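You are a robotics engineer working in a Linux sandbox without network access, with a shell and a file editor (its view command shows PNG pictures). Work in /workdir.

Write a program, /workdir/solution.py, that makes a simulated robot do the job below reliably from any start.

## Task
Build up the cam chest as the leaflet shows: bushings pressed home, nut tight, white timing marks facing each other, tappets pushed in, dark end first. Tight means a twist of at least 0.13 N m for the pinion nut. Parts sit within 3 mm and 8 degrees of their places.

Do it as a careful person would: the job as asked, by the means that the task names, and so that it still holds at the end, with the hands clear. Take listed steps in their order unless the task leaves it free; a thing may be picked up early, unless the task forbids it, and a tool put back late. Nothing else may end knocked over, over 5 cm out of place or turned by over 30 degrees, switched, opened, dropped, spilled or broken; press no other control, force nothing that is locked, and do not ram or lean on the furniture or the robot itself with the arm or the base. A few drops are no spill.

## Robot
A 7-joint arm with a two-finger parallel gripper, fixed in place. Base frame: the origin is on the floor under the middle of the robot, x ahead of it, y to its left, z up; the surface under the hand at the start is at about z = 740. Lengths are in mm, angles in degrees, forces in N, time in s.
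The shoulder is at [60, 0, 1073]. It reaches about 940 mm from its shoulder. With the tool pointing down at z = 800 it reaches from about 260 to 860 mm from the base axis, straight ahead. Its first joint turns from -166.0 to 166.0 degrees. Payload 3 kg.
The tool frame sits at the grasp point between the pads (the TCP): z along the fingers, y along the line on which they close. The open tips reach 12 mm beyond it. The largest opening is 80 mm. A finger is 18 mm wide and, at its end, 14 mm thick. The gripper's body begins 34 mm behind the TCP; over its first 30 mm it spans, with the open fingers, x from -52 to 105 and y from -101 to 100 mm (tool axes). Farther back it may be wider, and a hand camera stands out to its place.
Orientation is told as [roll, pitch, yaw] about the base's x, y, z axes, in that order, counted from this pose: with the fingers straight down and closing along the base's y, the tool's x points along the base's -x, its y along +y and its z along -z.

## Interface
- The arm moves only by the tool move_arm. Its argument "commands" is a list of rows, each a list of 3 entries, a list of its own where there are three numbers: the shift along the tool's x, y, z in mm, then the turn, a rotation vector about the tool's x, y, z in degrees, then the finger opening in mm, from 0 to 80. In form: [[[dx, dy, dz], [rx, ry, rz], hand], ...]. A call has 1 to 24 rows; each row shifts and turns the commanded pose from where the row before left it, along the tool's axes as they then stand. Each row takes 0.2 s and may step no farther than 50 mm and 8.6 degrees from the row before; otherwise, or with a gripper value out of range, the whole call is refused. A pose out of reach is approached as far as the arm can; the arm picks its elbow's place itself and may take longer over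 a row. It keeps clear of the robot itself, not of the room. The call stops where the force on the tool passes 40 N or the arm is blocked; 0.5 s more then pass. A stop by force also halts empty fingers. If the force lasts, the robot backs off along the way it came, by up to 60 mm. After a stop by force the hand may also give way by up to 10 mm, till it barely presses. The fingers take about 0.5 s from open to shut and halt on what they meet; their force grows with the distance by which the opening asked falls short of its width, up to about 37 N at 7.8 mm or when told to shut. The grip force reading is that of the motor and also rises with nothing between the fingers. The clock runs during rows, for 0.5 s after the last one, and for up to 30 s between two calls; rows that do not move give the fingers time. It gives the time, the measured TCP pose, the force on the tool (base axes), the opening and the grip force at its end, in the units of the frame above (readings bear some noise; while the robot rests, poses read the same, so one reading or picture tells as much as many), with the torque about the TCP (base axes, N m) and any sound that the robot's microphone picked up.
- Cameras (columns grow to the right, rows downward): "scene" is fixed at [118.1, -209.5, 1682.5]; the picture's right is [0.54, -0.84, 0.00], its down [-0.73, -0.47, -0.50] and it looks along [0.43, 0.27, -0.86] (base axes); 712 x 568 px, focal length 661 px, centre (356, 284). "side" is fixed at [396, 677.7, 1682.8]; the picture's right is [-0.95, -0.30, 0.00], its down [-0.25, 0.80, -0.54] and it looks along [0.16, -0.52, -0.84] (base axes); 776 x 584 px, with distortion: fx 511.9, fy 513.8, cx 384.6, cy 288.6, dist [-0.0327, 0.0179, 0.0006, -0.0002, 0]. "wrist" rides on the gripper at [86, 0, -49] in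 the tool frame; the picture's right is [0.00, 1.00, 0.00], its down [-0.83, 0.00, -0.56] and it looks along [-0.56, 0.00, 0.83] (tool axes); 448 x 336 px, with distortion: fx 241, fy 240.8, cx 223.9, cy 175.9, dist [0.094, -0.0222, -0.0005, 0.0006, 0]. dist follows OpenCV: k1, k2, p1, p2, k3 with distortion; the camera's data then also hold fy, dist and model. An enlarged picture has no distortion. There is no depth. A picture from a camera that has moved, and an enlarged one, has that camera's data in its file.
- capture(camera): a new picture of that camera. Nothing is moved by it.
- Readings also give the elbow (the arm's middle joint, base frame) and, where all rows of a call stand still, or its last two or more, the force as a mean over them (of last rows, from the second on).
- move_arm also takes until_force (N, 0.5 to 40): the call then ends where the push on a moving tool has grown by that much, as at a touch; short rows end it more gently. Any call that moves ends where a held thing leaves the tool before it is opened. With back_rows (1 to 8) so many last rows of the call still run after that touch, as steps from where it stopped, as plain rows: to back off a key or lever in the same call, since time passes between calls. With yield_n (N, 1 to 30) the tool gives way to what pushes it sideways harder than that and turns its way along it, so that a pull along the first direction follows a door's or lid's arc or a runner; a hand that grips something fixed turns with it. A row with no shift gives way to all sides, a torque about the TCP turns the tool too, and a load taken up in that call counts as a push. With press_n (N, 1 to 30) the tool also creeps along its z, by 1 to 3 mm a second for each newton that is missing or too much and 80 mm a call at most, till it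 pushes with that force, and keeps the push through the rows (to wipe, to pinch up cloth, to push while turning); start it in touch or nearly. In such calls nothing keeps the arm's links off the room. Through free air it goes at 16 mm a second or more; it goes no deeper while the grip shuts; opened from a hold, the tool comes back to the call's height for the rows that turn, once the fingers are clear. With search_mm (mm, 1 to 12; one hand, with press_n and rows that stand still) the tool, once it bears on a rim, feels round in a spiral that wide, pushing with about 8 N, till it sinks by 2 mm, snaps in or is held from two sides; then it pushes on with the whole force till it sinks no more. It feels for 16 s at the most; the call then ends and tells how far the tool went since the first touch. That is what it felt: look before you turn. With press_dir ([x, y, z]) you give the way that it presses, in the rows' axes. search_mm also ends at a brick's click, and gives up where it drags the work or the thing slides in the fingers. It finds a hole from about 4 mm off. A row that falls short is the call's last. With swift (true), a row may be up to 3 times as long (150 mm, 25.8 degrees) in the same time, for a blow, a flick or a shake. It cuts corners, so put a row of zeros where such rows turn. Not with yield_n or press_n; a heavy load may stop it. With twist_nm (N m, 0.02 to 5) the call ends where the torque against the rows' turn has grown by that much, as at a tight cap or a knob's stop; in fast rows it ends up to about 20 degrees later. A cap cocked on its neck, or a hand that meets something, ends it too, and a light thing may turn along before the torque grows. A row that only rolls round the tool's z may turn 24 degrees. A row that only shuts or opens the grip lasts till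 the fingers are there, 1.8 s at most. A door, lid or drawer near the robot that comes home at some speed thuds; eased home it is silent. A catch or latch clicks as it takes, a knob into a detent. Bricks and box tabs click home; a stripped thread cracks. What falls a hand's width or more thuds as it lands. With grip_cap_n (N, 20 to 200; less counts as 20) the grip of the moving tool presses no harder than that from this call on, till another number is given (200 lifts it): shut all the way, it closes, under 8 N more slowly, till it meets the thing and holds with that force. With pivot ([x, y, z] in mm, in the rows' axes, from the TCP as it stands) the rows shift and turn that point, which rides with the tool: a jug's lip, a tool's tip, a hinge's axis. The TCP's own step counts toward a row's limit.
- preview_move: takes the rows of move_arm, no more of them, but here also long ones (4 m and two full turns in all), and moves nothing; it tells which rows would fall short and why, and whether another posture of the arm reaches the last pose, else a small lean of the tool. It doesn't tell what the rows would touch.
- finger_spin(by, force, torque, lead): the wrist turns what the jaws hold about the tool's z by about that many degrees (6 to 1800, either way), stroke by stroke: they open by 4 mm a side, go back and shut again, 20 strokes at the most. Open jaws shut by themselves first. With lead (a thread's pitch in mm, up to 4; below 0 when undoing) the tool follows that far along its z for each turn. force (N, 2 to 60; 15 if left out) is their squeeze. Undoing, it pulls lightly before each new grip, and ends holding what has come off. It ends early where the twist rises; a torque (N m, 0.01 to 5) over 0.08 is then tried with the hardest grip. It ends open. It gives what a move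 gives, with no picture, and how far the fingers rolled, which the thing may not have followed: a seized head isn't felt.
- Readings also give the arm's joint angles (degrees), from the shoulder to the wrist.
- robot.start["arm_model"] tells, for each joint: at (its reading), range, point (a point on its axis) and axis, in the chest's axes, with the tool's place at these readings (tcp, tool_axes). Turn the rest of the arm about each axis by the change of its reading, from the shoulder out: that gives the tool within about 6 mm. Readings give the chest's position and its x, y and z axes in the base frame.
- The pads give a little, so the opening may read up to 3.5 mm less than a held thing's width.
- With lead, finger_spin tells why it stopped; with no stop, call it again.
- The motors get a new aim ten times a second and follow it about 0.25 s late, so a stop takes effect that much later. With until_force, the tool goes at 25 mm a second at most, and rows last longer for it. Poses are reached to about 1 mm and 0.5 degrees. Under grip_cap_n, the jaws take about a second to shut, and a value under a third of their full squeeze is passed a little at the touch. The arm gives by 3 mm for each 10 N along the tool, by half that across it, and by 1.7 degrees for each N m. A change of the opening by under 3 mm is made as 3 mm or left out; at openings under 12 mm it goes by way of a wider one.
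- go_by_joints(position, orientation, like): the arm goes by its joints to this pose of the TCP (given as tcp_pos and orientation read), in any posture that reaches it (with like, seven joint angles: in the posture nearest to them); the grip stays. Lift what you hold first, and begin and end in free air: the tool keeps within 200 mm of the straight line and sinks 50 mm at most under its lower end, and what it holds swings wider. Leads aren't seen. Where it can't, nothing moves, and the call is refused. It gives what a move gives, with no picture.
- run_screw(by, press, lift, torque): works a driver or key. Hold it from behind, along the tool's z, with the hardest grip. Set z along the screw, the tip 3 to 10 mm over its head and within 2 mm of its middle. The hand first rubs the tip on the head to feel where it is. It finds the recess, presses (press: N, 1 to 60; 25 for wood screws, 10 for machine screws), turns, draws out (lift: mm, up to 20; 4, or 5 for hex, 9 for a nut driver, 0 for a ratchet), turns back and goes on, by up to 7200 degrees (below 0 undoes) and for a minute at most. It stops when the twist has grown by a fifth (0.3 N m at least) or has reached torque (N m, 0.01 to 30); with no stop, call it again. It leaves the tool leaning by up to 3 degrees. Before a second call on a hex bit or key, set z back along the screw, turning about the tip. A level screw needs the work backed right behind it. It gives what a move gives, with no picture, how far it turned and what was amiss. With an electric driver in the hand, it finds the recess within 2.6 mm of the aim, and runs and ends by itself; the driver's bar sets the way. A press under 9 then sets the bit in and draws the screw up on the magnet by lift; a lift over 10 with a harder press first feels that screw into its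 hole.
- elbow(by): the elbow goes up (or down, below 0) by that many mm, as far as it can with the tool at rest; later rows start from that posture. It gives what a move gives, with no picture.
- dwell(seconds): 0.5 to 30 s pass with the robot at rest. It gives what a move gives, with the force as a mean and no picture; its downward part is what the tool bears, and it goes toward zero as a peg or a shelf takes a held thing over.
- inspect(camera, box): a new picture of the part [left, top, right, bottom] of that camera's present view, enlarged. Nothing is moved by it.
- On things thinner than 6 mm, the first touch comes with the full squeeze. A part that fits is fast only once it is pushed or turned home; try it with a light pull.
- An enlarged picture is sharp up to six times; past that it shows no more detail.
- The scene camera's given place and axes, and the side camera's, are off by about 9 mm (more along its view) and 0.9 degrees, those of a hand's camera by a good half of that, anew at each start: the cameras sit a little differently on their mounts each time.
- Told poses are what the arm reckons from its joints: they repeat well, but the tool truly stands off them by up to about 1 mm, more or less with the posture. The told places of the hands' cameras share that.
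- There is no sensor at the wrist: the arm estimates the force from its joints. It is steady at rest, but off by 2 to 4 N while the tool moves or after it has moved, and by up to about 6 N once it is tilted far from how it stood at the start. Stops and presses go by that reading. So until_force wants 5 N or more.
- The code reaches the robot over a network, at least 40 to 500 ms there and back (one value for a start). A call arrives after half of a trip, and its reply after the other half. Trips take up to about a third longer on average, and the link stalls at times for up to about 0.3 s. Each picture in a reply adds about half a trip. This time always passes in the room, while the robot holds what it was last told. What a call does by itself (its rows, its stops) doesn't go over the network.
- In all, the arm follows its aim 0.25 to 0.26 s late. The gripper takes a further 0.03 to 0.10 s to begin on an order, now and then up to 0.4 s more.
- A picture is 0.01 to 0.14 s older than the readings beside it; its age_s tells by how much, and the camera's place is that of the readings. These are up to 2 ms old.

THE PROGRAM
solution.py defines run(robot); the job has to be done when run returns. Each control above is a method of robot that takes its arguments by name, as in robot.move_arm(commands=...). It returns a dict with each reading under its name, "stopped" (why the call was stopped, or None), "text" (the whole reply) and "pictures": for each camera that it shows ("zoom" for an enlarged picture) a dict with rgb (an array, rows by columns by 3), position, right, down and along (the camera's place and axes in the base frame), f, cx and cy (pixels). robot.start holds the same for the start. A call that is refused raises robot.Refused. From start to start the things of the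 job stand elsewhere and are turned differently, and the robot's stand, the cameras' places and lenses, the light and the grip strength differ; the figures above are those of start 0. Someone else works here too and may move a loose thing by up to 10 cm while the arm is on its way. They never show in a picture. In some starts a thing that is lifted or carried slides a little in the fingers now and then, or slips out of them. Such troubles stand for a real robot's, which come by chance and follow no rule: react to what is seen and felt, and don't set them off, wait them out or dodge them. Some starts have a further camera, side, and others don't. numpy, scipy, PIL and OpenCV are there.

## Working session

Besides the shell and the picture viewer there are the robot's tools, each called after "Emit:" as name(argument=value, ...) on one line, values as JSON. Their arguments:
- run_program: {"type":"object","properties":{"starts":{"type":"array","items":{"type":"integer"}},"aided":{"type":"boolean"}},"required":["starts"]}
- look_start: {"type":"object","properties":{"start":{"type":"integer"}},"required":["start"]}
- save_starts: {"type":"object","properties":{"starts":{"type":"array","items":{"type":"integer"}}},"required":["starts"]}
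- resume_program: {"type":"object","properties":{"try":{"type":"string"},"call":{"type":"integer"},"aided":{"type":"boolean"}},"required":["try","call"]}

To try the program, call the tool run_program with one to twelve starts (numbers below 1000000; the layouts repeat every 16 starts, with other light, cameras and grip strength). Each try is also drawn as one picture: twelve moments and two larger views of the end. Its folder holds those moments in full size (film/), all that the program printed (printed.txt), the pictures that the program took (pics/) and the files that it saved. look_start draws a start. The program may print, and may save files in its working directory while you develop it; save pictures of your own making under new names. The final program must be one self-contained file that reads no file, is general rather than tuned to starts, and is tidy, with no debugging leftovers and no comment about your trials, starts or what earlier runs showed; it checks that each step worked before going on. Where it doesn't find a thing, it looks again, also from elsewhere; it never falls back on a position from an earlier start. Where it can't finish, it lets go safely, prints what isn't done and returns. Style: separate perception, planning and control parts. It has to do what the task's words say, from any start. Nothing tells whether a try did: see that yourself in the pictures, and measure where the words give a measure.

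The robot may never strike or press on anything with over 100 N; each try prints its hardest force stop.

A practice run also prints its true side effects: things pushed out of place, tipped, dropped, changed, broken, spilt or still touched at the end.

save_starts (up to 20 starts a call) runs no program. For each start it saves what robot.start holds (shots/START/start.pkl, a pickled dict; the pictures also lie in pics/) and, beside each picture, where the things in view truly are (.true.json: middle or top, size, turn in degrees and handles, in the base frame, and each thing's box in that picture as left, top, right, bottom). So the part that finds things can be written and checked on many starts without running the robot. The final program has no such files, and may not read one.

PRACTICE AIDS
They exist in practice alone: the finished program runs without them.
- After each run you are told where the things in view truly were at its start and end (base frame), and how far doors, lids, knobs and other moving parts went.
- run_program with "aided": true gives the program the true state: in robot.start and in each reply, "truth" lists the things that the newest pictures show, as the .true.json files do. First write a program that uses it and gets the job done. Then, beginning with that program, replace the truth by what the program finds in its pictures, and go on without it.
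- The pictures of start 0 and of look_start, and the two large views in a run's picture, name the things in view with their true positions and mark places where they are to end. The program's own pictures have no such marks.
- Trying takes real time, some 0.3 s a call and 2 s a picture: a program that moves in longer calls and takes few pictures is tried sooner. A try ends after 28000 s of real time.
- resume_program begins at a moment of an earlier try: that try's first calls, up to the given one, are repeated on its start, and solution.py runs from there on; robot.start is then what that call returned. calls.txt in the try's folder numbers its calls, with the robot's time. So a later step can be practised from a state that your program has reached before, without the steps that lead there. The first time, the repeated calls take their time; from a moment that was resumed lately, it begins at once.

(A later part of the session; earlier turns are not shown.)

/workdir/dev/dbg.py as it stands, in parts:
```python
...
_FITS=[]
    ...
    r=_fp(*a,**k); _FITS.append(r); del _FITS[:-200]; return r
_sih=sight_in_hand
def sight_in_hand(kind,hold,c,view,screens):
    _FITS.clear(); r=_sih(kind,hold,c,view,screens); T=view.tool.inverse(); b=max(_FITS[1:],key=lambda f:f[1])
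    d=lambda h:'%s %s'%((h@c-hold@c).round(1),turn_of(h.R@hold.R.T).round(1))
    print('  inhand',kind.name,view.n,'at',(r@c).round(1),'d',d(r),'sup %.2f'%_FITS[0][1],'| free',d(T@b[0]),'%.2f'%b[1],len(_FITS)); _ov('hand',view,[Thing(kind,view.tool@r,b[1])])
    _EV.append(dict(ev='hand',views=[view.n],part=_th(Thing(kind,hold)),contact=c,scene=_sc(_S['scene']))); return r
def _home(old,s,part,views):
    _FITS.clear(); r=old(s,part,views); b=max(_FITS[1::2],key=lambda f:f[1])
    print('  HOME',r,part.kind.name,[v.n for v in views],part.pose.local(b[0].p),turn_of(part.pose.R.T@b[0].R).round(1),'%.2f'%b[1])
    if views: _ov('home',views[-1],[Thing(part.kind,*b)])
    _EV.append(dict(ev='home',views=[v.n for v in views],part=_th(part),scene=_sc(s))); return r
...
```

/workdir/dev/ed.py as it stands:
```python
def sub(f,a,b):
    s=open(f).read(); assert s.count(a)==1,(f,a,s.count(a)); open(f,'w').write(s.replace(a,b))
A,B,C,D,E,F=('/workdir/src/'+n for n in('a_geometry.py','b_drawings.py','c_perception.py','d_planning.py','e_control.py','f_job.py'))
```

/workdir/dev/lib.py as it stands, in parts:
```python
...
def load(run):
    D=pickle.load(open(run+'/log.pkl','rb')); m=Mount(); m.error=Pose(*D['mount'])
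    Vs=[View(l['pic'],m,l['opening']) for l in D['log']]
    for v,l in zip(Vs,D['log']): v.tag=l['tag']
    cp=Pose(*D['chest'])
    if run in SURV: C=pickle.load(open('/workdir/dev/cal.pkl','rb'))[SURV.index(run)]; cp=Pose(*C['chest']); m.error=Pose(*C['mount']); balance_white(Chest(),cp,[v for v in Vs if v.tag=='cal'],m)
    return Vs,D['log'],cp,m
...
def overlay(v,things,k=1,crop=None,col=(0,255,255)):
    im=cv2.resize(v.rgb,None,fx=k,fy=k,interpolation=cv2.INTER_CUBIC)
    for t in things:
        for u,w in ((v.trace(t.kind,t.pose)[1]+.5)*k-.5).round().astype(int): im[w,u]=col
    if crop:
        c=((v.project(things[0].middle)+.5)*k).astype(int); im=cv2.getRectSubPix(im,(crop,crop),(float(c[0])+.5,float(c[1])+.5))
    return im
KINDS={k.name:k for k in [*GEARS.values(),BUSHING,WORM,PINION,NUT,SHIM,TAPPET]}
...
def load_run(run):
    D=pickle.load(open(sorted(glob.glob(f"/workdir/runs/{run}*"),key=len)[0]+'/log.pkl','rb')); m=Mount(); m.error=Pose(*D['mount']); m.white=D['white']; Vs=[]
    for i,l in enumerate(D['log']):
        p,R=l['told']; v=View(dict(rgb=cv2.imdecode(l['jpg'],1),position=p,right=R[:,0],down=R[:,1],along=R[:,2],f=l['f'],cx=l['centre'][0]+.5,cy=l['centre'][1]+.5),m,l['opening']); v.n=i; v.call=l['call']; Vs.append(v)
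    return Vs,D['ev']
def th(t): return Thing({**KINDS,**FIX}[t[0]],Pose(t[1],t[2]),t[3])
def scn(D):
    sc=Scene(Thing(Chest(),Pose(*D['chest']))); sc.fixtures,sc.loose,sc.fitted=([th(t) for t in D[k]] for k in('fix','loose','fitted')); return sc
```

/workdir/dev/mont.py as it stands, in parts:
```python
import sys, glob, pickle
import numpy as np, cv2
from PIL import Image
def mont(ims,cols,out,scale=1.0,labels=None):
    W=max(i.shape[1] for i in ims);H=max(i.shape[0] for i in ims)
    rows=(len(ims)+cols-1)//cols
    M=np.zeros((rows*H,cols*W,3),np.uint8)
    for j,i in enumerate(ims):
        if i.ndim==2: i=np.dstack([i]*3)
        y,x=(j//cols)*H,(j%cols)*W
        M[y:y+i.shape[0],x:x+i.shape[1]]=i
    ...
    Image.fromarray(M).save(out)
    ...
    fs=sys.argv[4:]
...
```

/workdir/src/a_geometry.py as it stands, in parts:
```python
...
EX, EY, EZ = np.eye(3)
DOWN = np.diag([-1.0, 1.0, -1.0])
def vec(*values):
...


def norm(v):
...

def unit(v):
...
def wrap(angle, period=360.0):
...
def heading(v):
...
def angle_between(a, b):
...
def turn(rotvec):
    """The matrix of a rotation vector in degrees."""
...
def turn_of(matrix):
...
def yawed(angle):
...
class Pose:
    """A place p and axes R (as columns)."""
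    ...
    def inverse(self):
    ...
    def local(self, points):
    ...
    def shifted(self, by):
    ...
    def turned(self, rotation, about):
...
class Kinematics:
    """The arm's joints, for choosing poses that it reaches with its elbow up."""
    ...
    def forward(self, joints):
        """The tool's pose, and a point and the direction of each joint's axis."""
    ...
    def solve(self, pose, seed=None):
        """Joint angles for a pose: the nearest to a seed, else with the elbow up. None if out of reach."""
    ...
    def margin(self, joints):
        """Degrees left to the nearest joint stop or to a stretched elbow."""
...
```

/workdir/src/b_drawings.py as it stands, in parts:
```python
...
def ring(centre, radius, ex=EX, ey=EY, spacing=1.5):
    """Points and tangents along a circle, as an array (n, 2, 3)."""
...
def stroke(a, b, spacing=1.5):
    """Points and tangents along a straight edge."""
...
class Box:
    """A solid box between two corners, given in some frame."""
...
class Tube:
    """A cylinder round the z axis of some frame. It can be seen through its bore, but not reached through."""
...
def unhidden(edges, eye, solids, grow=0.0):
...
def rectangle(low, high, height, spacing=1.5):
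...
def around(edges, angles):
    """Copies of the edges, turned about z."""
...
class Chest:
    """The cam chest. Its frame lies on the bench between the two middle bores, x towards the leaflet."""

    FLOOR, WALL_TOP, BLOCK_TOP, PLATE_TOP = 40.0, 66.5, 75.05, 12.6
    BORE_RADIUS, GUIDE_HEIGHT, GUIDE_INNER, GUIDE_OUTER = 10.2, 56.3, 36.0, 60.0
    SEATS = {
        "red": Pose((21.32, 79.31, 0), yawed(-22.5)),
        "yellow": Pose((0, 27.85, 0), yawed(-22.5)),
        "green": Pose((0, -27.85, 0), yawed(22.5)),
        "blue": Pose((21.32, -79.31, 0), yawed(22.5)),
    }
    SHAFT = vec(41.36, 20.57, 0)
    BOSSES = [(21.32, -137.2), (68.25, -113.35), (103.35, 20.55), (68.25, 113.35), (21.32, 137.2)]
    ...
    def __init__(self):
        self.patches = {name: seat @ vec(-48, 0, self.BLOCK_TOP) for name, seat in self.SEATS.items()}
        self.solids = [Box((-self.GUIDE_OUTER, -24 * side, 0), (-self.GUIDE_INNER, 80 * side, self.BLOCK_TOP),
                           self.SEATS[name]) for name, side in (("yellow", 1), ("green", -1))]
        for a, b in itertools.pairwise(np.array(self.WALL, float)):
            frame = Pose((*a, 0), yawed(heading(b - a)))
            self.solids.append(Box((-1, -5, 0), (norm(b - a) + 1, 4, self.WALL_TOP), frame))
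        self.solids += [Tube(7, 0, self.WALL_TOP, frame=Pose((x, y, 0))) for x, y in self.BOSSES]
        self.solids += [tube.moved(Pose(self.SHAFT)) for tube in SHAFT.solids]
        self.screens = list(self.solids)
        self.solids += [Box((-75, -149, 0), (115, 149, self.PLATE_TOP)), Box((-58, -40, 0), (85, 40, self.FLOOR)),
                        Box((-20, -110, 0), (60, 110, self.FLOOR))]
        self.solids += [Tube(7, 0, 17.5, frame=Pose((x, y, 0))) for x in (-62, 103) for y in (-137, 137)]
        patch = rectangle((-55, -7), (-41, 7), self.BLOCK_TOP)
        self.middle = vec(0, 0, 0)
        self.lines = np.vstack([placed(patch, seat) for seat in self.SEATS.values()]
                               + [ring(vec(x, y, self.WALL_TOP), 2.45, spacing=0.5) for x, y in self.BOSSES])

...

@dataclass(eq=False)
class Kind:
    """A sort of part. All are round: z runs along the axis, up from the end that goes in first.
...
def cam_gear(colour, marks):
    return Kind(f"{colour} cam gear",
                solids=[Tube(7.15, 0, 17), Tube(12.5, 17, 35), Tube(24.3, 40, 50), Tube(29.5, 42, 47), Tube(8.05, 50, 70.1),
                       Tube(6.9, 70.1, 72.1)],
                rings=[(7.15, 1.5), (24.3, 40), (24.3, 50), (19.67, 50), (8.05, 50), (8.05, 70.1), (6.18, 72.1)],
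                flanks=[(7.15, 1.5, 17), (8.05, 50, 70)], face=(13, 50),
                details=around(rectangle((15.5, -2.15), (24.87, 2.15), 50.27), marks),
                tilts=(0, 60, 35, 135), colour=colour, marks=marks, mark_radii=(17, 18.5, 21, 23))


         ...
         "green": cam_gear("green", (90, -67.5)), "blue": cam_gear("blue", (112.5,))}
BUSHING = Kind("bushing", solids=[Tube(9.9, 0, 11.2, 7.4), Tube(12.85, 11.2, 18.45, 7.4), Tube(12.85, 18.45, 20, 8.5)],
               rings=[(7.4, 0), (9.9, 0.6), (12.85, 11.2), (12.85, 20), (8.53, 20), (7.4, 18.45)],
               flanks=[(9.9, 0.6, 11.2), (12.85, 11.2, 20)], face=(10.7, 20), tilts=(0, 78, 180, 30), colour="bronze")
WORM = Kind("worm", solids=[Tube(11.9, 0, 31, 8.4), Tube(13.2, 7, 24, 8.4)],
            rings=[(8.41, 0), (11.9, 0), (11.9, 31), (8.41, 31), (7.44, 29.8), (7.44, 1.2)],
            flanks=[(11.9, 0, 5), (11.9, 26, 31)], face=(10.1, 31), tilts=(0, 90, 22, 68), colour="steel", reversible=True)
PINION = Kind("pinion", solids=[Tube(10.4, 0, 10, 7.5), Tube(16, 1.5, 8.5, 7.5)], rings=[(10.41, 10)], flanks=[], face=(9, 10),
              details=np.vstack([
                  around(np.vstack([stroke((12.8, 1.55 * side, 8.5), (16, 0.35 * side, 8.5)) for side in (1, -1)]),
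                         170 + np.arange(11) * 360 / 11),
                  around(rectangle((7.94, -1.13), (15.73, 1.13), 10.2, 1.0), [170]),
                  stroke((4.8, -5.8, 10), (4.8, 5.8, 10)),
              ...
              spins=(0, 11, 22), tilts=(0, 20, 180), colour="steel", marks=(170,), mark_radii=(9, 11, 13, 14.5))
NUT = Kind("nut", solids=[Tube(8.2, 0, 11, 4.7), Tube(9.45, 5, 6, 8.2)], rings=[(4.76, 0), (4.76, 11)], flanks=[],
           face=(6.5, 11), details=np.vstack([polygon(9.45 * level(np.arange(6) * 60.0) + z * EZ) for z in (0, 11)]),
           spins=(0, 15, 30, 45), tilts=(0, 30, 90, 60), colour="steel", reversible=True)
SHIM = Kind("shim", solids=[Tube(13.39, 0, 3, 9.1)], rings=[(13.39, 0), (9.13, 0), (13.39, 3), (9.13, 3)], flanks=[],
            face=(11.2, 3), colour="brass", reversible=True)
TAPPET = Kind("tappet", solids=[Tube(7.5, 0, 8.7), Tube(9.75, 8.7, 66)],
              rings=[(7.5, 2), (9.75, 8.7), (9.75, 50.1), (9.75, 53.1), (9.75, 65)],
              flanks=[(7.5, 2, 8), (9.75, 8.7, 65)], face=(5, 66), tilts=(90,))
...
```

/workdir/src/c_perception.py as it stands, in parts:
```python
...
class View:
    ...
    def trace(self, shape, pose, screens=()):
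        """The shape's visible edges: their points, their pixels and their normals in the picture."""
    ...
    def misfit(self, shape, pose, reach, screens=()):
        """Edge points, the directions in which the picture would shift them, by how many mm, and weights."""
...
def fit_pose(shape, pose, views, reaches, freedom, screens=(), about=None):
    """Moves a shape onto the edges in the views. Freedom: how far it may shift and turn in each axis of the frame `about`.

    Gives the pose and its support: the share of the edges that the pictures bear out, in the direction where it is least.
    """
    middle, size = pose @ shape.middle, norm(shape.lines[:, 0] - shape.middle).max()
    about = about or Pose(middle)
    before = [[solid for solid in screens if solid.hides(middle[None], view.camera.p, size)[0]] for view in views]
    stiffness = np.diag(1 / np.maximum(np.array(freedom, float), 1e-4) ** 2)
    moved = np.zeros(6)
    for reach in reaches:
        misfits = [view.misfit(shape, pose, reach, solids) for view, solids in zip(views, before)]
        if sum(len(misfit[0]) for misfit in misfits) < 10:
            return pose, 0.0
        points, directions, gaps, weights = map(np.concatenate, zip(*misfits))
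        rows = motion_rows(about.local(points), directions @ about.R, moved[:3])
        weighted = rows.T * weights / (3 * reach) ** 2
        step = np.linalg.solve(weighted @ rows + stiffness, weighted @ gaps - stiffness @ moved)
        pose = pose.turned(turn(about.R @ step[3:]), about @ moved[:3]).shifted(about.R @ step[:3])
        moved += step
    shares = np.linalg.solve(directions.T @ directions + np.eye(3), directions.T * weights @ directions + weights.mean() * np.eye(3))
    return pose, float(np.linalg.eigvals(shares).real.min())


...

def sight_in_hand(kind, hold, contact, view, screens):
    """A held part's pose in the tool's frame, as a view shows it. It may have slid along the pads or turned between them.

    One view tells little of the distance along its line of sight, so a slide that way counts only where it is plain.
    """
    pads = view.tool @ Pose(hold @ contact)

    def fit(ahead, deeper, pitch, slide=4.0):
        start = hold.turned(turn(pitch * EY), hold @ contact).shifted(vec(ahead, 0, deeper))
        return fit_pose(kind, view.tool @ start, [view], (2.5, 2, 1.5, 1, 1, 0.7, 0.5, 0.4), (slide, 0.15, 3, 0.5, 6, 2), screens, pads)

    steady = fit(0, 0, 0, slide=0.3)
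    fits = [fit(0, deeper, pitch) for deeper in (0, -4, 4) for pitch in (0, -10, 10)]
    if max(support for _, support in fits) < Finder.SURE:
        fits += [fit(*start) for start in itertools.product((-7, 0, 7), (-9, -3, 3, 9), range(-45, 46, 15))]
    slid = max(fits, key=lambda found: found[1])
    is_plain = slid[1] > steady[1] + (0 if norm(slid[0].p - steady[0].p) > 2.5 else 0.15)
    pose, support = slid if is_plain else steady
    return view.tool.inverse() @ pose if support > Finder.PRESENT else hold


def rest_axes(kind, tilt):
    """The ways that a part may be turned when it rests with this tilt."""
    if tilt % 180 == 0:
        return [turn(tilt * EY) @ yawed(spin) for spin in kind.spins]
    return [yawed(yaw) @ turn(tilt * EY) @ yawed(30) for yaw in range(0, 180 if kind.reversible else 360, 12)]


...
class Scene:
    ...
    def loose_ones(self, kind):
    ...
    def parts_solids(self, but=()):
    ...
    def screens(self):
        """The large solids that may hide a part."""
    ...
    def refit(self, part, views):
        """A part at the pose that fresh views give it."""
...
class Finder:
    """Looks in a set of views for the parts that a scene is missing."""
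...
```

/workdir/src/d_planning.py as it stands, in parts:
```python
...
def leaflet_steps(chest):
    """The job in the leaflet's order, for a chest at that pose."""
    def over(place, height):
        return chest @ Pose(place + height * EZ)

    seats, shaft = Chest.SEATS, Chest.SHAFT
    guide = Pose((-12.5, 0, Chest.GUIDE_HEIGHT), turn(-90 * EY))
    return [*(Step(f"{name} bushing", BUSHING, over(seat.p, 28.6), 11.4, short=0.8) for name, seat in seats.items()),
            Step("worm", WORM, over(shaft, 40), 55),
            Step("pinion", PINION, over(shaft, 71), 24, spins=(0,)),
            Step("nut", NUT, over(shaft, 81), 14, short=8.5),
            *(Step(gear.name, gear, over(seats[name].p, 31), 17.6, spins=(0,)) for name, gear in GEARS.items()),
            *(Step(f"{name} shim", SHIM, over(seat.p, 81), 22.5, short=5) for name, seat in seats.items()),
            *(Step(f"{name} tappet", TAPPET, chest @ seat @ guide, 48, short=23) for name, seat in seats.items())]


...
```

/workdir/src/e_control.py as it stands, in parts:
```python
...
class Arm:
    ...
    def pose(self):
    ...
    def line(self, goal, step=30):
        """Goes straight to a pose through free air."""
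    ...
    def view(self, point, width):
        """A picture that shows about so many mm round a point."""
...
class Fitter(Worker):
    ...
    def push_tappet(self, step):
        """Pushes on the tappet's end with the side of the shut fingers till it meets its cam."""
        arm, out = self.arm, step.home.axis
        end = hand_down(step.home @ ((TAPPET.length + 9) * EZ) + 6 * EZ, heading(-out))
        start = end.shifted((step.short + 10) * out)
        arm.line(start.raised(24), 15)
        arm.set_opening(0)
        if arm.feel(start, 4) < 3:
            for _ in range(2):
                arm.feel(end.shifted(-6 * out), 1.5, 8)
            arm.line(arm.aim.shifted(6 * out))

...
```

View /tmp/v.png

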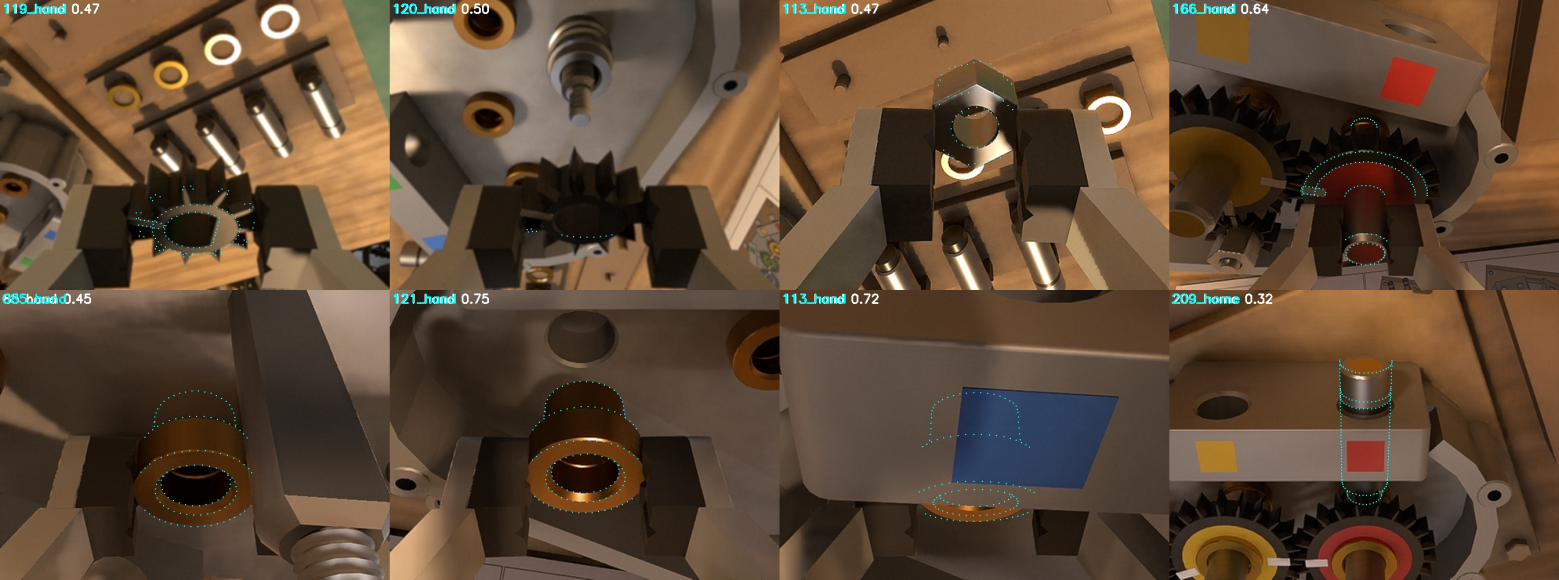

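```bash
cd /workdir/dev
cat > t25.py <<'EOF'
from lib import *
ims=[]
for run,ids in (('013_start5',(113,)),('013_start11',(126,)),('013_start2',None),('013_start9',None)):
    Vs,E=load_run(run)
    for e in E:
        if e['ev']=='refit' and e['part'][0]=='pinion' and (len(e['views'])==2 if ids is None else e['views']==list(ids)) and len(ims)<4:
            v=Vs[e['views'][-1]]; p=scn(e['scene']).refit(th(e['part']),[v]); ims.append(overlay(v,[p],2.2,400))
mont(ims,4,'/tmp/v.png')
EOF
OMP_NUM_THREADS=1 timeout 500 python3 t25.py; cat meas.py | head -60
```

```text
import numpy as np, cv2, pickle
from scipy.spatial.transform import Rotation as Rot
from scipy.optimize import least_squares
from mont import mont
def rz(a): return Rot.from_euler('z',a,degrees=True).as_matrix()
class V:
    def __init__(s,pic):
        s.rgb=pic['rgb']; s.img=cv2.GaussianBlur(s.rgb.astype(np.float32),(0,0),0.7)
        s.c0=np.array(pic['position'],float); A=np.array([pic['right'],pic['down'],pic['along']]); u,_,vt=np.linalg.svd(A); s.A0=u@vt
        s.f0=pic['f']; s.cc=np.array([pic['cx'],pic['cy']])-0.5; s.set(np.zeros(7))
    def set(s,d):
        s.A=Rot.from_rotvec(d[3:6],degrees=True).as_matrix().T@s.A0; s.c=s.c0+s.A0.T@d[:3]; s.f=s.f0*(1+(d[6] if len(d)>6 else 0)/100); return s
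    def proj(s,P):
        v=(np.asarray(P)-s.c)@s.A.T; return s.cc+s.f*v[...,:2]/v[...,2:]
    def ray(s,uv):
        r=np.append((np.array(uv)-s.cc)/s.f,1)@s.A; return r/np.linalg.norm(r)
    def onz(s,uv,z):
        r=s.ray(uv); return s.c+r*(z-s.c[2])/r[2]
    def ortho(s,o,ex,ey,W,H,res):
        u,v=np.meshgrid(np.arange(W),np.arange(H)); P=np.array(o)+res*(u[...,None]*np.array(ex)+v[...,None]*np.array(ey))
        uv=s.proj(P).astype(np.float32); return cv2.remap(s.rgb,uv[...,0],uv[...,1],cv2.INTER_CUBIC)
def tri(rays):
    M=sum(np.eye(3)-np.outer(r,r) for c,r in rays); b=sum((np.eye(3)-np.outer(r,r))@c for c,r in rays); return np.linalg.solve(M,b)
def circle(c,r,n=40,ex=(1,0,0),ey=(0,1,0),a0=0,a1=360):
    a=np.radians(a0+(a1-a0)*(np.arange(n)+.5)/n)[:,None]; ex=np.array(ex,float);ey=np.array(ey,float)
    return np.array(c)+r*(np.cos(a)*ex+np.sin(a)*ey), -np.sin(a)*ex+np.cos(a)*ey
def seg(a,b,n=8,m=0.12):
    a=np.array(a,float);b=np.array(b,float);t=np.linspace(m,1-m,n)[:,None]; return a+(b-a)*t, np.tile((b-a)/np.linalg.norm(b-a),(n,1))
def cat(L): return np.vstack([l[0] for l in L]),np.vstack([l[1] for l in L])
def search(v,P,T,sig):
    uv=v.proj(P); t=v.proj(P+0.05*T)-uv; t/=np.linalg.norm(t,axis=1)[:,None]+1e-12; n=np.c_[-t[:,1],t[:,0]]
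    L=int(3*sig+2); o=np.arange(-L,L+0.1,0.5); q=(uv[:,None]+o[None,:,None]*n[:,None]).astype(np.float32)
    pr=sum(cv2.remap(v.img,(q[...,0]+k*t[:,:1]).astype(np.float32),(q[...,1]+k*t[:,1:]).astype(np.float32),cv2.INTER_LINEAR,borderMode=cv2.BORDER_REPLICATE) for k in(-1,0,1))/3
    g=np.linalg.norm(pr[:,2:]-pr[:,:-2],axis=2); o=o[1:-1]
    pk=np.zeros_like(g); pk[:,1:-1]=(g[:,1:-1]>=g[:,:-2])&(g[:,1:-1]>g[:,2:])
    sc=pk*g**2/(g**2+12**2)*np.exp(-o**2/2/sig**2); k=np.clip(sc.argmax(1),1,len(o)-2); i=np.arange(len(k))
    d=o[k]+0.25*(g[i,k-1]-g[i,k+1])/np.minimum(g[i,k-1]-2*g[i,k]+g[i,k+1],-1e-6)
    H,W=v.rgb.shape[:2]; ok=(uv[:,0]>3)&(uv[:,0]<W-4)&(uv[:,1]>3)&(uv[:,1]<H-4)
    w=sc[i,k]*ok
    return uv+np.where(w>0,d,0)[:,None]*n,n,w
def fit(model,par,free,views,sigs,setcam=True,verbose=True):
    """model(par,view)->P,T,vis ; sigs in mm"""
    par=dict(par)
    def cam(p,v):
        if setcam: v.set(np.array([p[k] for k in 'h0 h1 h2 h3 h4 h5 hf'.split()]))
    for sig in sigs:
        obs=[]
        for v in views:
            cam(par,v); P,T,vis=model(par,v); sc=v.f/np.linalg.norm(P.mean(0)-v.c)
            q,n,w=search(v,P,T,max(0.8,sig*sc)); obs.append((q,n,np.sqrt(w*vis)/np.hypot(1,sc*0.3),sc))
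        def res(x):
            p=dict(par); p.update(zip(free,x)); r=[]
            for v,(q,n,w,sc) in zip(views,obs):
                cam(p,v); r.append(((v.proj(model(p,v)[0])-q)*n).sum(1)*w)
            return np.concatenate(r+[0.02*(x-x0)])
        x0=np.array([par[k] for k in free],float); r0=res(x0)
        J=np.array([(res(x0+1e-3*e)-r0)/1e-3 for e in np.eye(len(x0))]).T
        x=x0-np.linalg.lstsq(J,r0,rcond=None)[0]; par.update(zip(free,x)); r=res(x)
        if verbose: print(sig,'rms',np.sqrt((r**2).sum()/sum((o[2]**2).sum() for o in obs)).round(3),end='; ')
    return par
```

View /tmp/v.png

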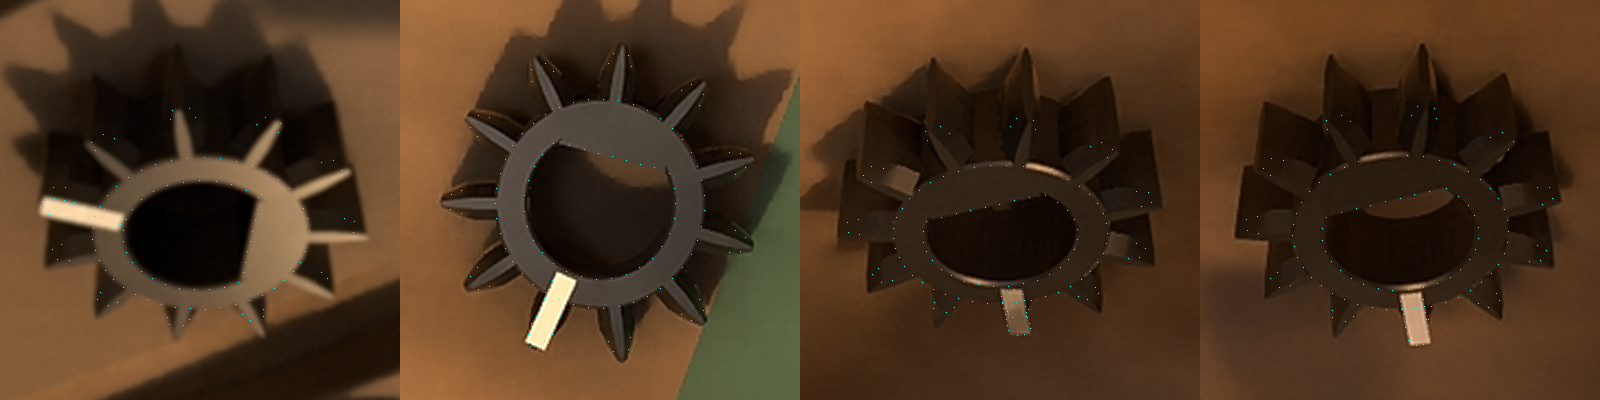

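```bash
cd /workdir/dev && python3 - <<'EOF'
from ed import *
s=open(B).read()
a=s.index('PINION = Kind('); b=s.index('NUT = Kind(')
s=s[:a]+'''PINION = Pinion("pinion", solids=[Tube(10.4, 0, 10, 7.5), Tube(16, 1.5, 8.5, 7.5)], rings=[(10.41, 0), (10.41, 10)],
                flanks=[], face=(9, 10),
                details=np.vstack([around(rectangle((7.94, -1.13), (15.73, 1.13), 10.2, 1.0), [170]),
                                   *(stroke((4.8, -5.8, z), (4.8, 5.8, z)) for z in (0, 10)),
                                   [edge for z in (0, 10) for edge in ring(z * EZ, 7.53) if edge[0, 0] < 4.8]]),
                spins=(0, 11, 22), tilts=(0, 20, 180, 160), colour="steel", marks=(170,), mark_radii=(9, 11, 13, 14.5))
'''+s[b:]
open(B,'w').write(s)
sub(B,'''@dataclass(eq=False)
class Thing:''','''class Pinion(Kind):
    """Its teeth are too dark to show more than their outline."""

    PITCH = 360 / 11
    TEETH = around(np.vstack([stroke((16.15, 0, 0), (16.15, 0, 10))]
                             + [stroke((12, 2.25 * side, 5 + 3.9 * end), (16.15, 0.4 * side, 5 + 4.6 * end), 1.1)
                                for side in (1, -1) for end in (1, -1)]), 170 + PITCH * np.arange(11))

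    def edges(self, eye):
        points = self.TEETH[:, 0]
        x, y, z = (points + unit(eye - points) * np.sinh(np.linspace(-2.6, 2.6, 32))[:, None, None] * 4).T
        rim = np.interp(np.abs(wrap(np.degrees(np.arctan2(y, x)) - 170, self.PITCH)), (0, 3.5, 11), (15.8, 14.6, 10.2))
        return np.vstack([super().edges(eye), self.TEETH[~((np.hypot(x, y) < rim) & (np.abs(z - 5) < 4.2)).any(1)]])


@dataclass(eq=False)
class Thing:''')
sub(B,'10.2, 56.3, 36.0, 60.0','10.2, 56.9, 36.0, 60.0')
sub(B,'''        self.screens = list(self.solids)
''','''        self.screens = [*self.solids, Box((-20, -110, 0), (60, 110, self.FLOOR - 1.5))]
''')
sub(D,'guide = Pose((-12.5, 0','guide = Pose((-10.6, 0')
sub(D,'TAPPET, chest @ seat @ guide, 48, short=23','TAPPET, chest @ seat @ guide, 50, short=25')
sub(E,'arm.line(arm.aim.shifted(6 * out))','arm.line(arm.aim.shifted(14 * out))')
sub(C,'''    return pose, float(np.linalg.eigvals(shares).real.min())''','''    return pose, float(np.linalg.eigvals(shares).real.min()) * min(1, len(points) / 40)''')
EOF
cat > t26.py <<'EOF'
from lib import *
ims=[]
for run in ('013_start5','013_start11','013_start2','013_start9','013_start15','011_start1','011_start3','011_start6','011_start12'):
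    Vs,E=load_run(run); o=[]
    for e in E:
        if e['ev']=='refit' and e['part'][0]=='pinion':
            V=[Vs[i] for i in e['views']]; p=scn(e['scene']).refit(th(e['part']),V); o.append('r%.2f'%p.support)
            if len(V)==2 and len(ims)<4: ims.append(overlay(V[-1],[p],2.2,400))
        if e['ev']=='hand' and e['part'][0]=='pinion':
            sc=scn(e['scene']); v=Vs[e['views'][0]]; h=th(e['part']).pose; scr=sc.screens()+sc.parts_solids()
            q,s=fit_pose(PINION,v.tool@h,[v],(2.5,2,1.5,1,1,.7,.5,.4),(4,.15,3,.5,6,2),scr,v.tool@Pose(h@e['contact'])); o.append('h%.2f%s'%(s,((v.tool.inverse()@q).p-h.p)[[0,2]].round(1)))
            if run=='013_start5': ims.append(overlay(v,[Thing(PINION,q)],2.2,400))
    print(run,*o)
mont([cv2.dilate(i*(i==(0,255,255)).all(-1,keepdims=True).astype(np.uint8),np.ones((2,2)))|i for i in ims[:4]],4,'/tmp/v.png')
EOF
OMP_NUM_THREADS=1 timeout 500 python3 t26.py
```

```text
013_start5 r0.56 r0.65 r0.55 r0.56 r0.64 r0.57 h0.53[-1.   0.4] h0.51[-0.7  2.8]
013_start11 r0.63 r0.03
013_start2 r0.52 r0.62 r0.52 h0.59[-0.1 -0. ] h0.66[-0.4  0.4] r0.60 r0.65 r0.60 h0.62[-0.7  0.2] h0.57[-0.7  0.5] h0.68[-0.7  0.4]
013_start9 r0.66 r0.65 r0.66 h0.65[-0.4  0.3] h0.63[0.  0.2] h0.66[-0.  0.]
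013_start15 r0.63 r0.67 r0.62 h0.56[-0.9  0.3] h0.64[-0.8  0.5] h0.57[-0.5  0.6]
011_start1 r0.57 r0.60 r0.57 h0.52[-0.3  0.6] h0.58[-0.5  0.4] r0.63 r0.66 r0.56 h0.68[0.3 0.2] h0.68[0.  0.1] h0.63[0.  0.3]
011_start3 r0.60 r0.63 r0.59 h0.65[-0.5  0.6] h0.62[-0.5  0.3] h0.65[-0.  0.]
011_start6 r0.66 r0.64 r0.63 h0.46[-0.5  0.3] h0.56[-1.1  0.7] h0.56[-1.   0.9]
011_start12 r0.63 r0.64 r0.61 h0.55[-0.8  0.4] h0.60[-1.4  1. ] h0.62[-0.9  0.7]
```

View /tmp/v.png

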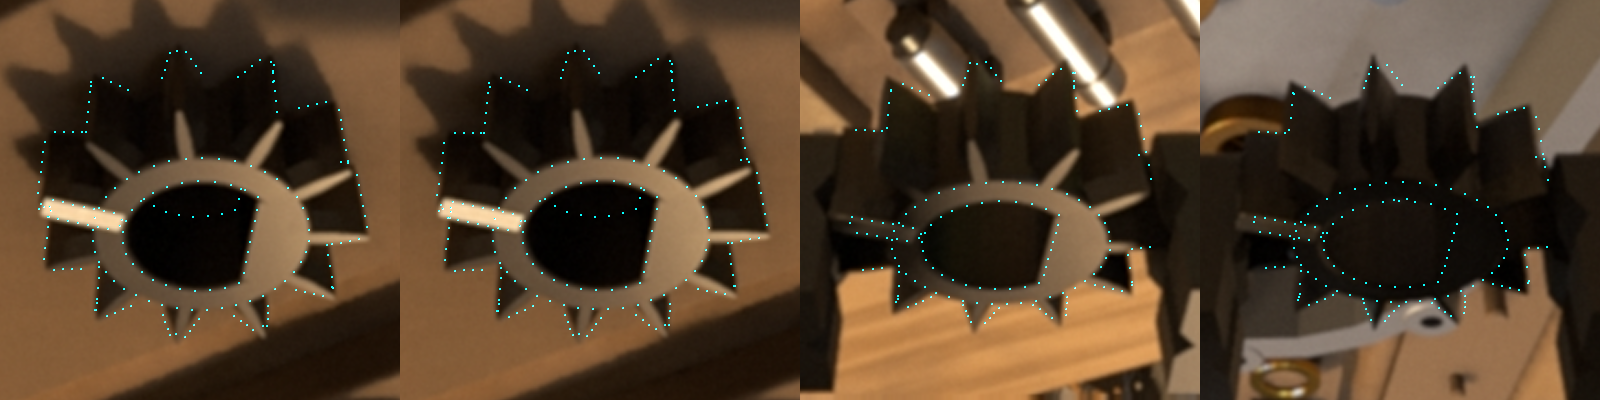

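```bash
cd /workdir/dev && python3 - <<'EOF'
from ed import *
sub(B,'stroke((12, 2.25 * side, 5 + 3.9 * end), (16.15, 0.4 * side, 5 + 4.6 * end), 1.1)','stroke((12, 2.05 * side, 5 + 3.9 * end), (16.15, 0.15 * side, 5 + 4.7 * end), 1.1)')
EOF
cat > t27.py <<'EOF'
from lib import *
from types import SimpleNamespace as NS
acc={}
def add(kind,pose,v,scr,tag):
    for r,z in kind.rings:
        sh=NS(edges=lambda eye: unhidden(ring(z*EZ,r),eye,kind.solids,-.15))
        P,D,g,w=v.misfit(sh,pose,.4,scr)
        if len(P): acc.setdefault((kind.name.split()[-1],r,z),[]).append(np.c_[(D*(unit(pose.local(P)*(1,1,0))@pose.R.T)).sum(1),D@pose.axis,g,w])
for run in ('013_start5','013_start11','013_start2','013_start9','013_start15','011_start1','011_start6'):
    Vs,E=load_run(run); last=None
    for e in E:
        if e['ev']=='refit' and len(e['views'])==2:
            sc=scn(e['scene']); V=[Vs[i] for i in e['views']]; p=sc.refit(th(e['part']),V)
            for v in V: add(p.kind,p.pose,v,sc.screens(),'r')
        if e['ev']=='hand' and last=='refit':
            k=KINDS[e['part'][0]]; v=Vs[e['views'][0]]; h=th(e['part']).pose
            q,s=fit_pose(k,v.tool@h,[v],(2.5,2,1.5,1,1,.7,.5,.4),(.05,.15,3,.5,6,2),[],v.tool@Pose(h@e['contact']))
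            if s>.5: add(k,q,v,[],'h')
        last=e['ev']
for k,a in acc.items():
    a=np.vstack(a); A_=a[:,:2]*a[:,3:]**.5; x=np.linalg.solve(A_.T@A_+3*np.eye(2),A_.T@(a[:,2]*a[:,3]**.5)); print(k,len(a),'w %.2f'%a[:,3].mean(),x)
EOF
OMP_NUM_THREADS=1 timeout 500 python3 t27.py
```

```text
('bushing', 7.4, 0) 655 w 0.69 [-0.13 -0.  ]
('bushing', 9.9, 0.6) 1736 w 0.62 [-0.09  0.15]
('bushing', 12.85, 11.2) 2606 w 0.46 [0.02 0.32]
('bushing', 12.85, 20) 5202 w 0.77 [-0.02 -0.15]
('bushing', 8.53, 20) 3714 w 0.75 [-0.08 -0.12]
('bushing', 7.4, 18.45) 2756 w 0.79 [-0.11  0.05]
('worm', 8.41, 0) 221 w 0.41 [-0.14  0.  ]
('worm', 11.9, 0) 603 w 0.59 [-0.    0.14]
('worm', 11.9, 31) 1465 w 0.75 [-0.07 -0.11]
('worm', 8.41, 31) 954 w 0.79 [-0.07 -0.06]
('worm', 7.44, 29.8) 759 w 0.82 [-0.06  0.01]
('worm', 7.44, 1.2) 170 w 0.60 [-0.01 -0.27]
('pinion', 10.41, 10) 1075 w 0.58 [-0.03 -0.07]
('nut', 4.76, 0) 59 w 0.66 [-0.06 -0.05]
('nut', 4.76, 11) 323 w 0.83 [-0.04 -0.  ]
('gear', 24.3, 50) 5198 w 0.46 [-0.08 -0.19]
('gear', 19.67, 50) 4182 w 0.64 [-0.14 -0.02]
('gear', 8.05, 50) 1064 w 0.53 [-0.04  0.01]
('gear', 8.05, 70.1) 1641 w 0.67 [-0.04 -0.17]
('gear', 6.18, 72.1) 1642 w 0.77 [-0.01 -0.1 ]
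('gear', 7.15, 1.5) 305 w 0.66 [-0.11 -0.23]
('shim', 13.39, 0) 1978 w 0.80 [0.02 0.06]
('shim', 9.13, 0) 1457 w 0.66 [-0.05  0.01]
('shim', 13.39, 3) 3911 w 0.81 [-0.04 -0.03]
('shim', 9.13, 3) 2850 w 0.73 [-0.07  0.03]
('tappet', 7.5, 2) 356 w 0.75 [ 0.05 -0.12]
('tappet', 9.75, 8.7) 530 w 0.57 [-0.1   0.24]
('tappet', 9.75, 50.1) 748 w 0.82 [-0.06 -0.11]
('tappet', 9.75, 53.1) 748 w 0.80 [-0.02 -0.16]
('tappet', 9.75, 65) 765 w 0.59 [-0.13  0.04]
```

```bash
cd /workdir/dev && python3 - <<'EOF'
from ed import *
sub(B,'rings=[(7.4, 0), (9.9, 0.6), (12.85, 11.2), (12.85, 20), (8.53, 20), (7.4, 18.45)]','rings=[(7.28, 0), (9.8, 0.9), (12.85, 11.65), (12.8, 20), (8.44, 20), (7.28, 18.65)]')
sub(B,'[Tube(9.9, 0, 11.2, 7.4), Tube(12.85, 11.2, 18.45, 7.4), Tube(12.85, 18.45, 20, 8.5)]','[Tube(9.85, 0, 11.6, 7.28), Tube(12.85, 11.6, 18.65, 7.28), Tube(12.85, 18.65, 20, 8.44)]')
sub(B,'flanks=[(9.9, 0.6, 11.2), (12.85, 11.2, 20)]','flanks=[(9.85, 0.9, 11.6), (12.85, 11.6, 20)]')
sub(B,'(24.3, 50), (19.67, 50), (8.05, 50), (8.05, 70.1), (6.18, 72.1)]','(24.2, 49.9), (19.52, 50), (8.02, 50), (8.02, 70), (6.16, 72.05)]')
sub(B,'[(8.41, 0), (11.9, 0), (11.9, 31), (8.41, 31), (7.44, 29.8), (7.44, 1.2)]','[(8.33, 0.1), (11.85, 0.1), (11.85, 30.9), (8.33, 30.9), (7.37, 29.8), (7.37, 1.2)]')
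sub(B,'[(7.5, 2), (9.75, 8.7), (9.75, 50.1), (9.75, 53.1), (9.75, 65)]','[(7.5, 1.9), (9.65, 8.9), (9.7, 50), (9.7, 53), (9.62, 65)]')
sub(B,'[(13.39, 0), (9.13, 0), (13.39, 3), (9.13, 3)]','[(13.36, 0), (9.06, 0), (13.36, 3), (9.06, 3)]')
s=open(C).read()
a=s.index('def sight_in_hand'); b=s.index('def rest_axes')
s=s[:a]+'''def sight_in_hand(kind, hold, contact, view, screens):
    """A held part's pose in the tool's frame, as a view shows it. It may have slid along the pads or turned between them.

    One view tells little of the distance along its line of sight, so any but an upright slide counts only where it is plain.
    """
    held = view.tool @ hold
    pads = Pose(held @ contact, view.tool.R @ turn(heading(view.tool.R[2, ::-2]) * EY))
    if len(view.trace(kind, held, screens)[0]) < 40:
        return hold

    def best_fit(starts, slide):
        starts = [held.turned(turn(pitch * pads.R[:, 1]), pads.p).shifted(pads.R @ (aside, 0, up)) for aside, up, pitch in starts]
        fits = [fit_pose(kind, start, [view], (2.5, 2, 1.5, 1, 1, 0.7, 0.5, 0.4), (slide, 0.15, 3, 0.5, 6, 2), screens, pads)
                for start in starts]
        return max(((support - 0.004 * norm(pose.p - held.p) - 0.003 * angle_between(pose.axis, held.axis), pose)
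                    for pose, support in fits), key=lambda found: found[0])

    merit, pose = best_fit(itertools.product([0], (0, 3, -3, -6, -9), [0]), 0.3)
    freer = best_fit(itertools.product([0], (0, -4, 4), (0, -10, 10)), 4)
    if max(merit, freer[0]) < Finder.SURE:
        freer = best_fit(itertools.product((-7, 0, 7), (-9, -3, 3, 9), range(-45, 46, 15)), 4)
    if freer[0] > merit + 0.12:
        merit, pose = freer
    return view.tool.inverse() @ pose if merit > Finder.PRESENT else hold


'''+s[b:]
open(C,'w').write(s)
sub('dbg.py',"b=max(_FITS[1:],key=lambda f:f[1])","_FITS.extend([(view.tool@hold,-1)]*6*(not _FITS)); b=max(_FITS[5:],key=lambda f:f[1])")
sub('dbg.py',"'sup %.2f'%_FITS[0][1],'| free'","'sup %.2f'%max(f[1] for f in _FITS[:5]),'| free'")
sub('dbg.py',"_FITS.clear(); r=old(s,part,views); b=max(_FITS[1::2],key=lambda f:f[1])","_PARTS.clear(); r=old(s,part,views); b=max(_PARTS,key=lambda f:f.support); b=(b.pose,b.support)")
sub('dbg.py',"_sih=sight_in_hand","""_PARTS=[]
_fpa=fit_part
def fit_part(*a,**k):
    r=_fpa(*a,**k); _PARTS.append(r); del _PARTS[:-200]; return r
_sih=sight_in_hand""")
EOF
cat > t28.py <<'EOF'
from lib import *
import lib
fp=lib.fit_pose; FI=[]
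def f(*a,**k): FI.append(fp(*a,**k)); return FI[-1]
lib.fit_pose=f
for run in sys.argv[1:]:
    Vs,E=load_run(run); st={}
    for e in E:
        if e['ev']=='hand':
            k=KINDS[e['part'][0]]; v=Vs[e['views'][0]]; h=th(e['part']).pose; c=e['contact']; sc=scn(e['scene']); FI.clear()
            r=sight_in_hand(k,h,c,v,sc.screens()+sc.parts_solids()); d=r@c-h@c; a=turn_of(r.R@h.R.T)
            if not FI: print(' ',run,v.n,k.name,'hidden'); continue
            s1=max(x[1] for x in FI[:5]); b=max(FI[5:],key=lambda x:x[1]); st.setdefault(k.name.split()[-1],[]).append([(v.tool.inverse()@b[0]@c-r@c)[0],b[1]-s1])
            if norm(d)>1.5 or norm(a)>3 or s1<.42 or b[1]-s1>.09: print(' ',run,v.n,k.name,d.round(1),a.round(1),'%.2f %.2f'%(s1,b[1]))
    print(run,*['%s %s'%(k[:4],np.median(v,0)) for k,v in st.items()])
EOF
(OMP_NUM_THREADS=1 timeout 550 python3 -u t28.py 013_start0 013_start2 013_start5 011_start1 > /tmp/a.txt 2>&1 &  OMP_NUM_THREADS=1 timeout 550 python3 -u t28.py 013_start9 013_start15 011_start12 > /tmp/b.txt 2>&1; wait); cat /tmp/a.txt /tmp/b.txt | sed -E 's/ +/ /g' | grep -v "bushing hidden"
```

```text
 013_start0 90 bushing [-0. -0. 0.1] [-0.2 -0.4 -0.4] 0.71 0.82
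013_start0 bush [-0.22 0. ] gear [-0.3 -0. ]
 013_start2 105 bushing [ 0.7 0. 10.7] [ -0. -31.4 -0. ] 0.23 0.73
 013_start2 114 bushing [0.3 0. 5.9] [ -0. -13.1 -0. ] 0.41 0.64
 013_start2 121 bushing [-0.1 -0. 3.1] [-0. 0.1 0. ] 0.75 0.79
 013_start2 158 yellow cam gear [-1.3 0. 0.9] [ 0.2 -0. -0.1] 0.74 0.74
 013_start2 166 red cam gear [-0.1 0. 4.1] [ 0.1 -0. -1.2] 0.64 0.64
013_start2 bush [-0.4 0.01] worm [-0.44 0.01] pini [-0.52 -0. ] nut [-0.28 0.01] gear [-0.35 0. ] shim [-0.44 0. ] tapp [-1.11 0.03]
 013_start5 120 pinion [-0. -0.1 2.3] [-0. 0.9 -0.1] 0.51 0.52
013_start5 bush [-0.17 -0. ] worm [-0.05 0. ] pini [-0.18 0.01]
 011_start1 150 shim [0. 0. 2.1] [-0. 0.3 0. ] 0.76 0.76
 011_start1 151 shim [-0.1 0. 1. ] [ 0. 4.2 -0. ] 0.71 0.71
011_start1 bush [-0.56 0.01] worm [-0.4 0.01] pini [0.1 0. ] nut [-0.09 0. ] gear [-0.02 -0. ] shim [-0.15 0. ]
 013_start9 96 bushing [0. 0. 1.8] [-0. -0. -0.] 0.78 0.78
 013_start9 113 nut [-0.5 0. 9.2] [ 0.1 -1.2 -0.2] 0.34 0.46
013_start9 bush [-0.04 0. ] worm [-0.03 0. ] pini [-0.07 0. ] nut [0.06 0. ] gear [-0.18 0.01] shim [0.11 0. ] tapp [-0.63 0.01]
 013_start15 135 bushing [ 6.1 -0. 3.3] [-0. -0.4 -0. ] 0.47 0.70
013_start15 bush [-0.25 0. ] worm [-0.09 0. ] pini [-0.36 -0. ] nut [-0.07 -0. ] gear [-0.06 -0.01] shim [-0.22 0. ] tapp [-0.78 0.01]
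 011_start12 113 nut [-3.9 -0. 5.7] [-0. -0.2 0.1] 0.80 0.83
 011_start12 150 shim [ 0. -0. 1.7] [ 0. 0. -0.] 0.75 0.76
011_start12 bush [-0.45 0.01] worm [-0.39 0.01] pini [-0.97 0.01] nut [-0.2 -0. ] gear [-0.1 -0. ] shim [-0.42 0.01]
```

```bash
cd /workdir/dev && sed -i 's/if freer\[0\] > merit + 0.12:/if freer[0] > merit + 0.07:/' ../src/c_perception.py
cat > t29.py <<'EOF'
from lib import *
K=Kinematics(pickle.load(open('/workdir/shots/11/start.pkl','rb')))
print(K.shoulder,K.span,K.wrist)
for e in (20,25,27,30,33,38,41,45): print(e,round(norm(K.forward(vec(0,0,0,e,0,0,0))[1][5]-K.shoulder),1),end='; ')
print()
for tilt in (0,20,30,40,50,60,66,70,80):
    o=[]
    for yaw in (0,180):
        for r in range(980,700,-2):
            T=Pose((K.shoulder[0]+r,0,752),turn(-tilt*EY)@yawed(yaw)@DOWN); q=K.solve(T)
            if q is not None and K.margin(q)>3: o.append((r,q.round())); break
    print(tilt,*o)
Vs,E=load_run('013_start0'); sc=scn(E[-1]['scene']); b=sc.loose_ones(BUSHING)[0]; print(sc.chest.pose.local(b.middle),b.pose.axis)
mont([Vs[i].rgb for i in (130,131,132)],3,'/tmp/v.png')
EOF
OMP_NUM_THREADS=1 timeout 500 python3 t29.py
```

```text
[  60.1   -0.1 1073. ] 715.8251758558984 [  71.67   51.17 -207.06]
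20 718.0; 25 719.2; 27 719.3; 30 719.0; 33 718.2; 38 715.8; 41 713.8; 45 710.2; 
0 (792, array([ 0., 76.,  0., 42., -0., 62.,  0.])) (792, array([   0.,   76.,    0.,   42.,   -0.,   62., -180.]))
20 (848, array([ 0., 79., -0., 43., -0., 38.,  0.])) (848, array([   0.,   79.,   -0.,   43.,   -0.,   38., -180.]))
30 (868, array([ 0., 82., -0., 42., -0., 26.,  0.])) (868, array([   0.,   82.,   -0.,   42.,   -0.,   26., -180.]))
40 (878, array([ 0., 84., -0., 43., -0., 12.,  0.])) (878, array([   0.,   84.,   -0.,   43.,   -0.,   13., -180.]))
50 (880, array([ 0., 88., -0., 43., -0., -1.,  0.])) (880, array([   0.,   88.,   -0.,   43.,   -0.,   -1., -180.]))
60 (872, array([  0.,  91.,  -0.,  43.,   0., -14.,   0.])) (872, array([   0.,   91.,   -0.,   43.,    0.,  -14., -180.]))
66 (864, array([  0.,  94.,  -0.,  41.,   0., -21.,   0.])) (864, array([   0.,   94.,   -0.,   41.,    0.,  -21., -180.]))
70 (856, array([  0.,  95.,  -0.,  41.,   0., -26.,  -0.])) (856, array([   0.,   95.,   -0.,   41.,    0.,  -26., -180.]))
80
[ -20.93 -175.01   12.13] [ 0.42 -0.87  0.25]
```

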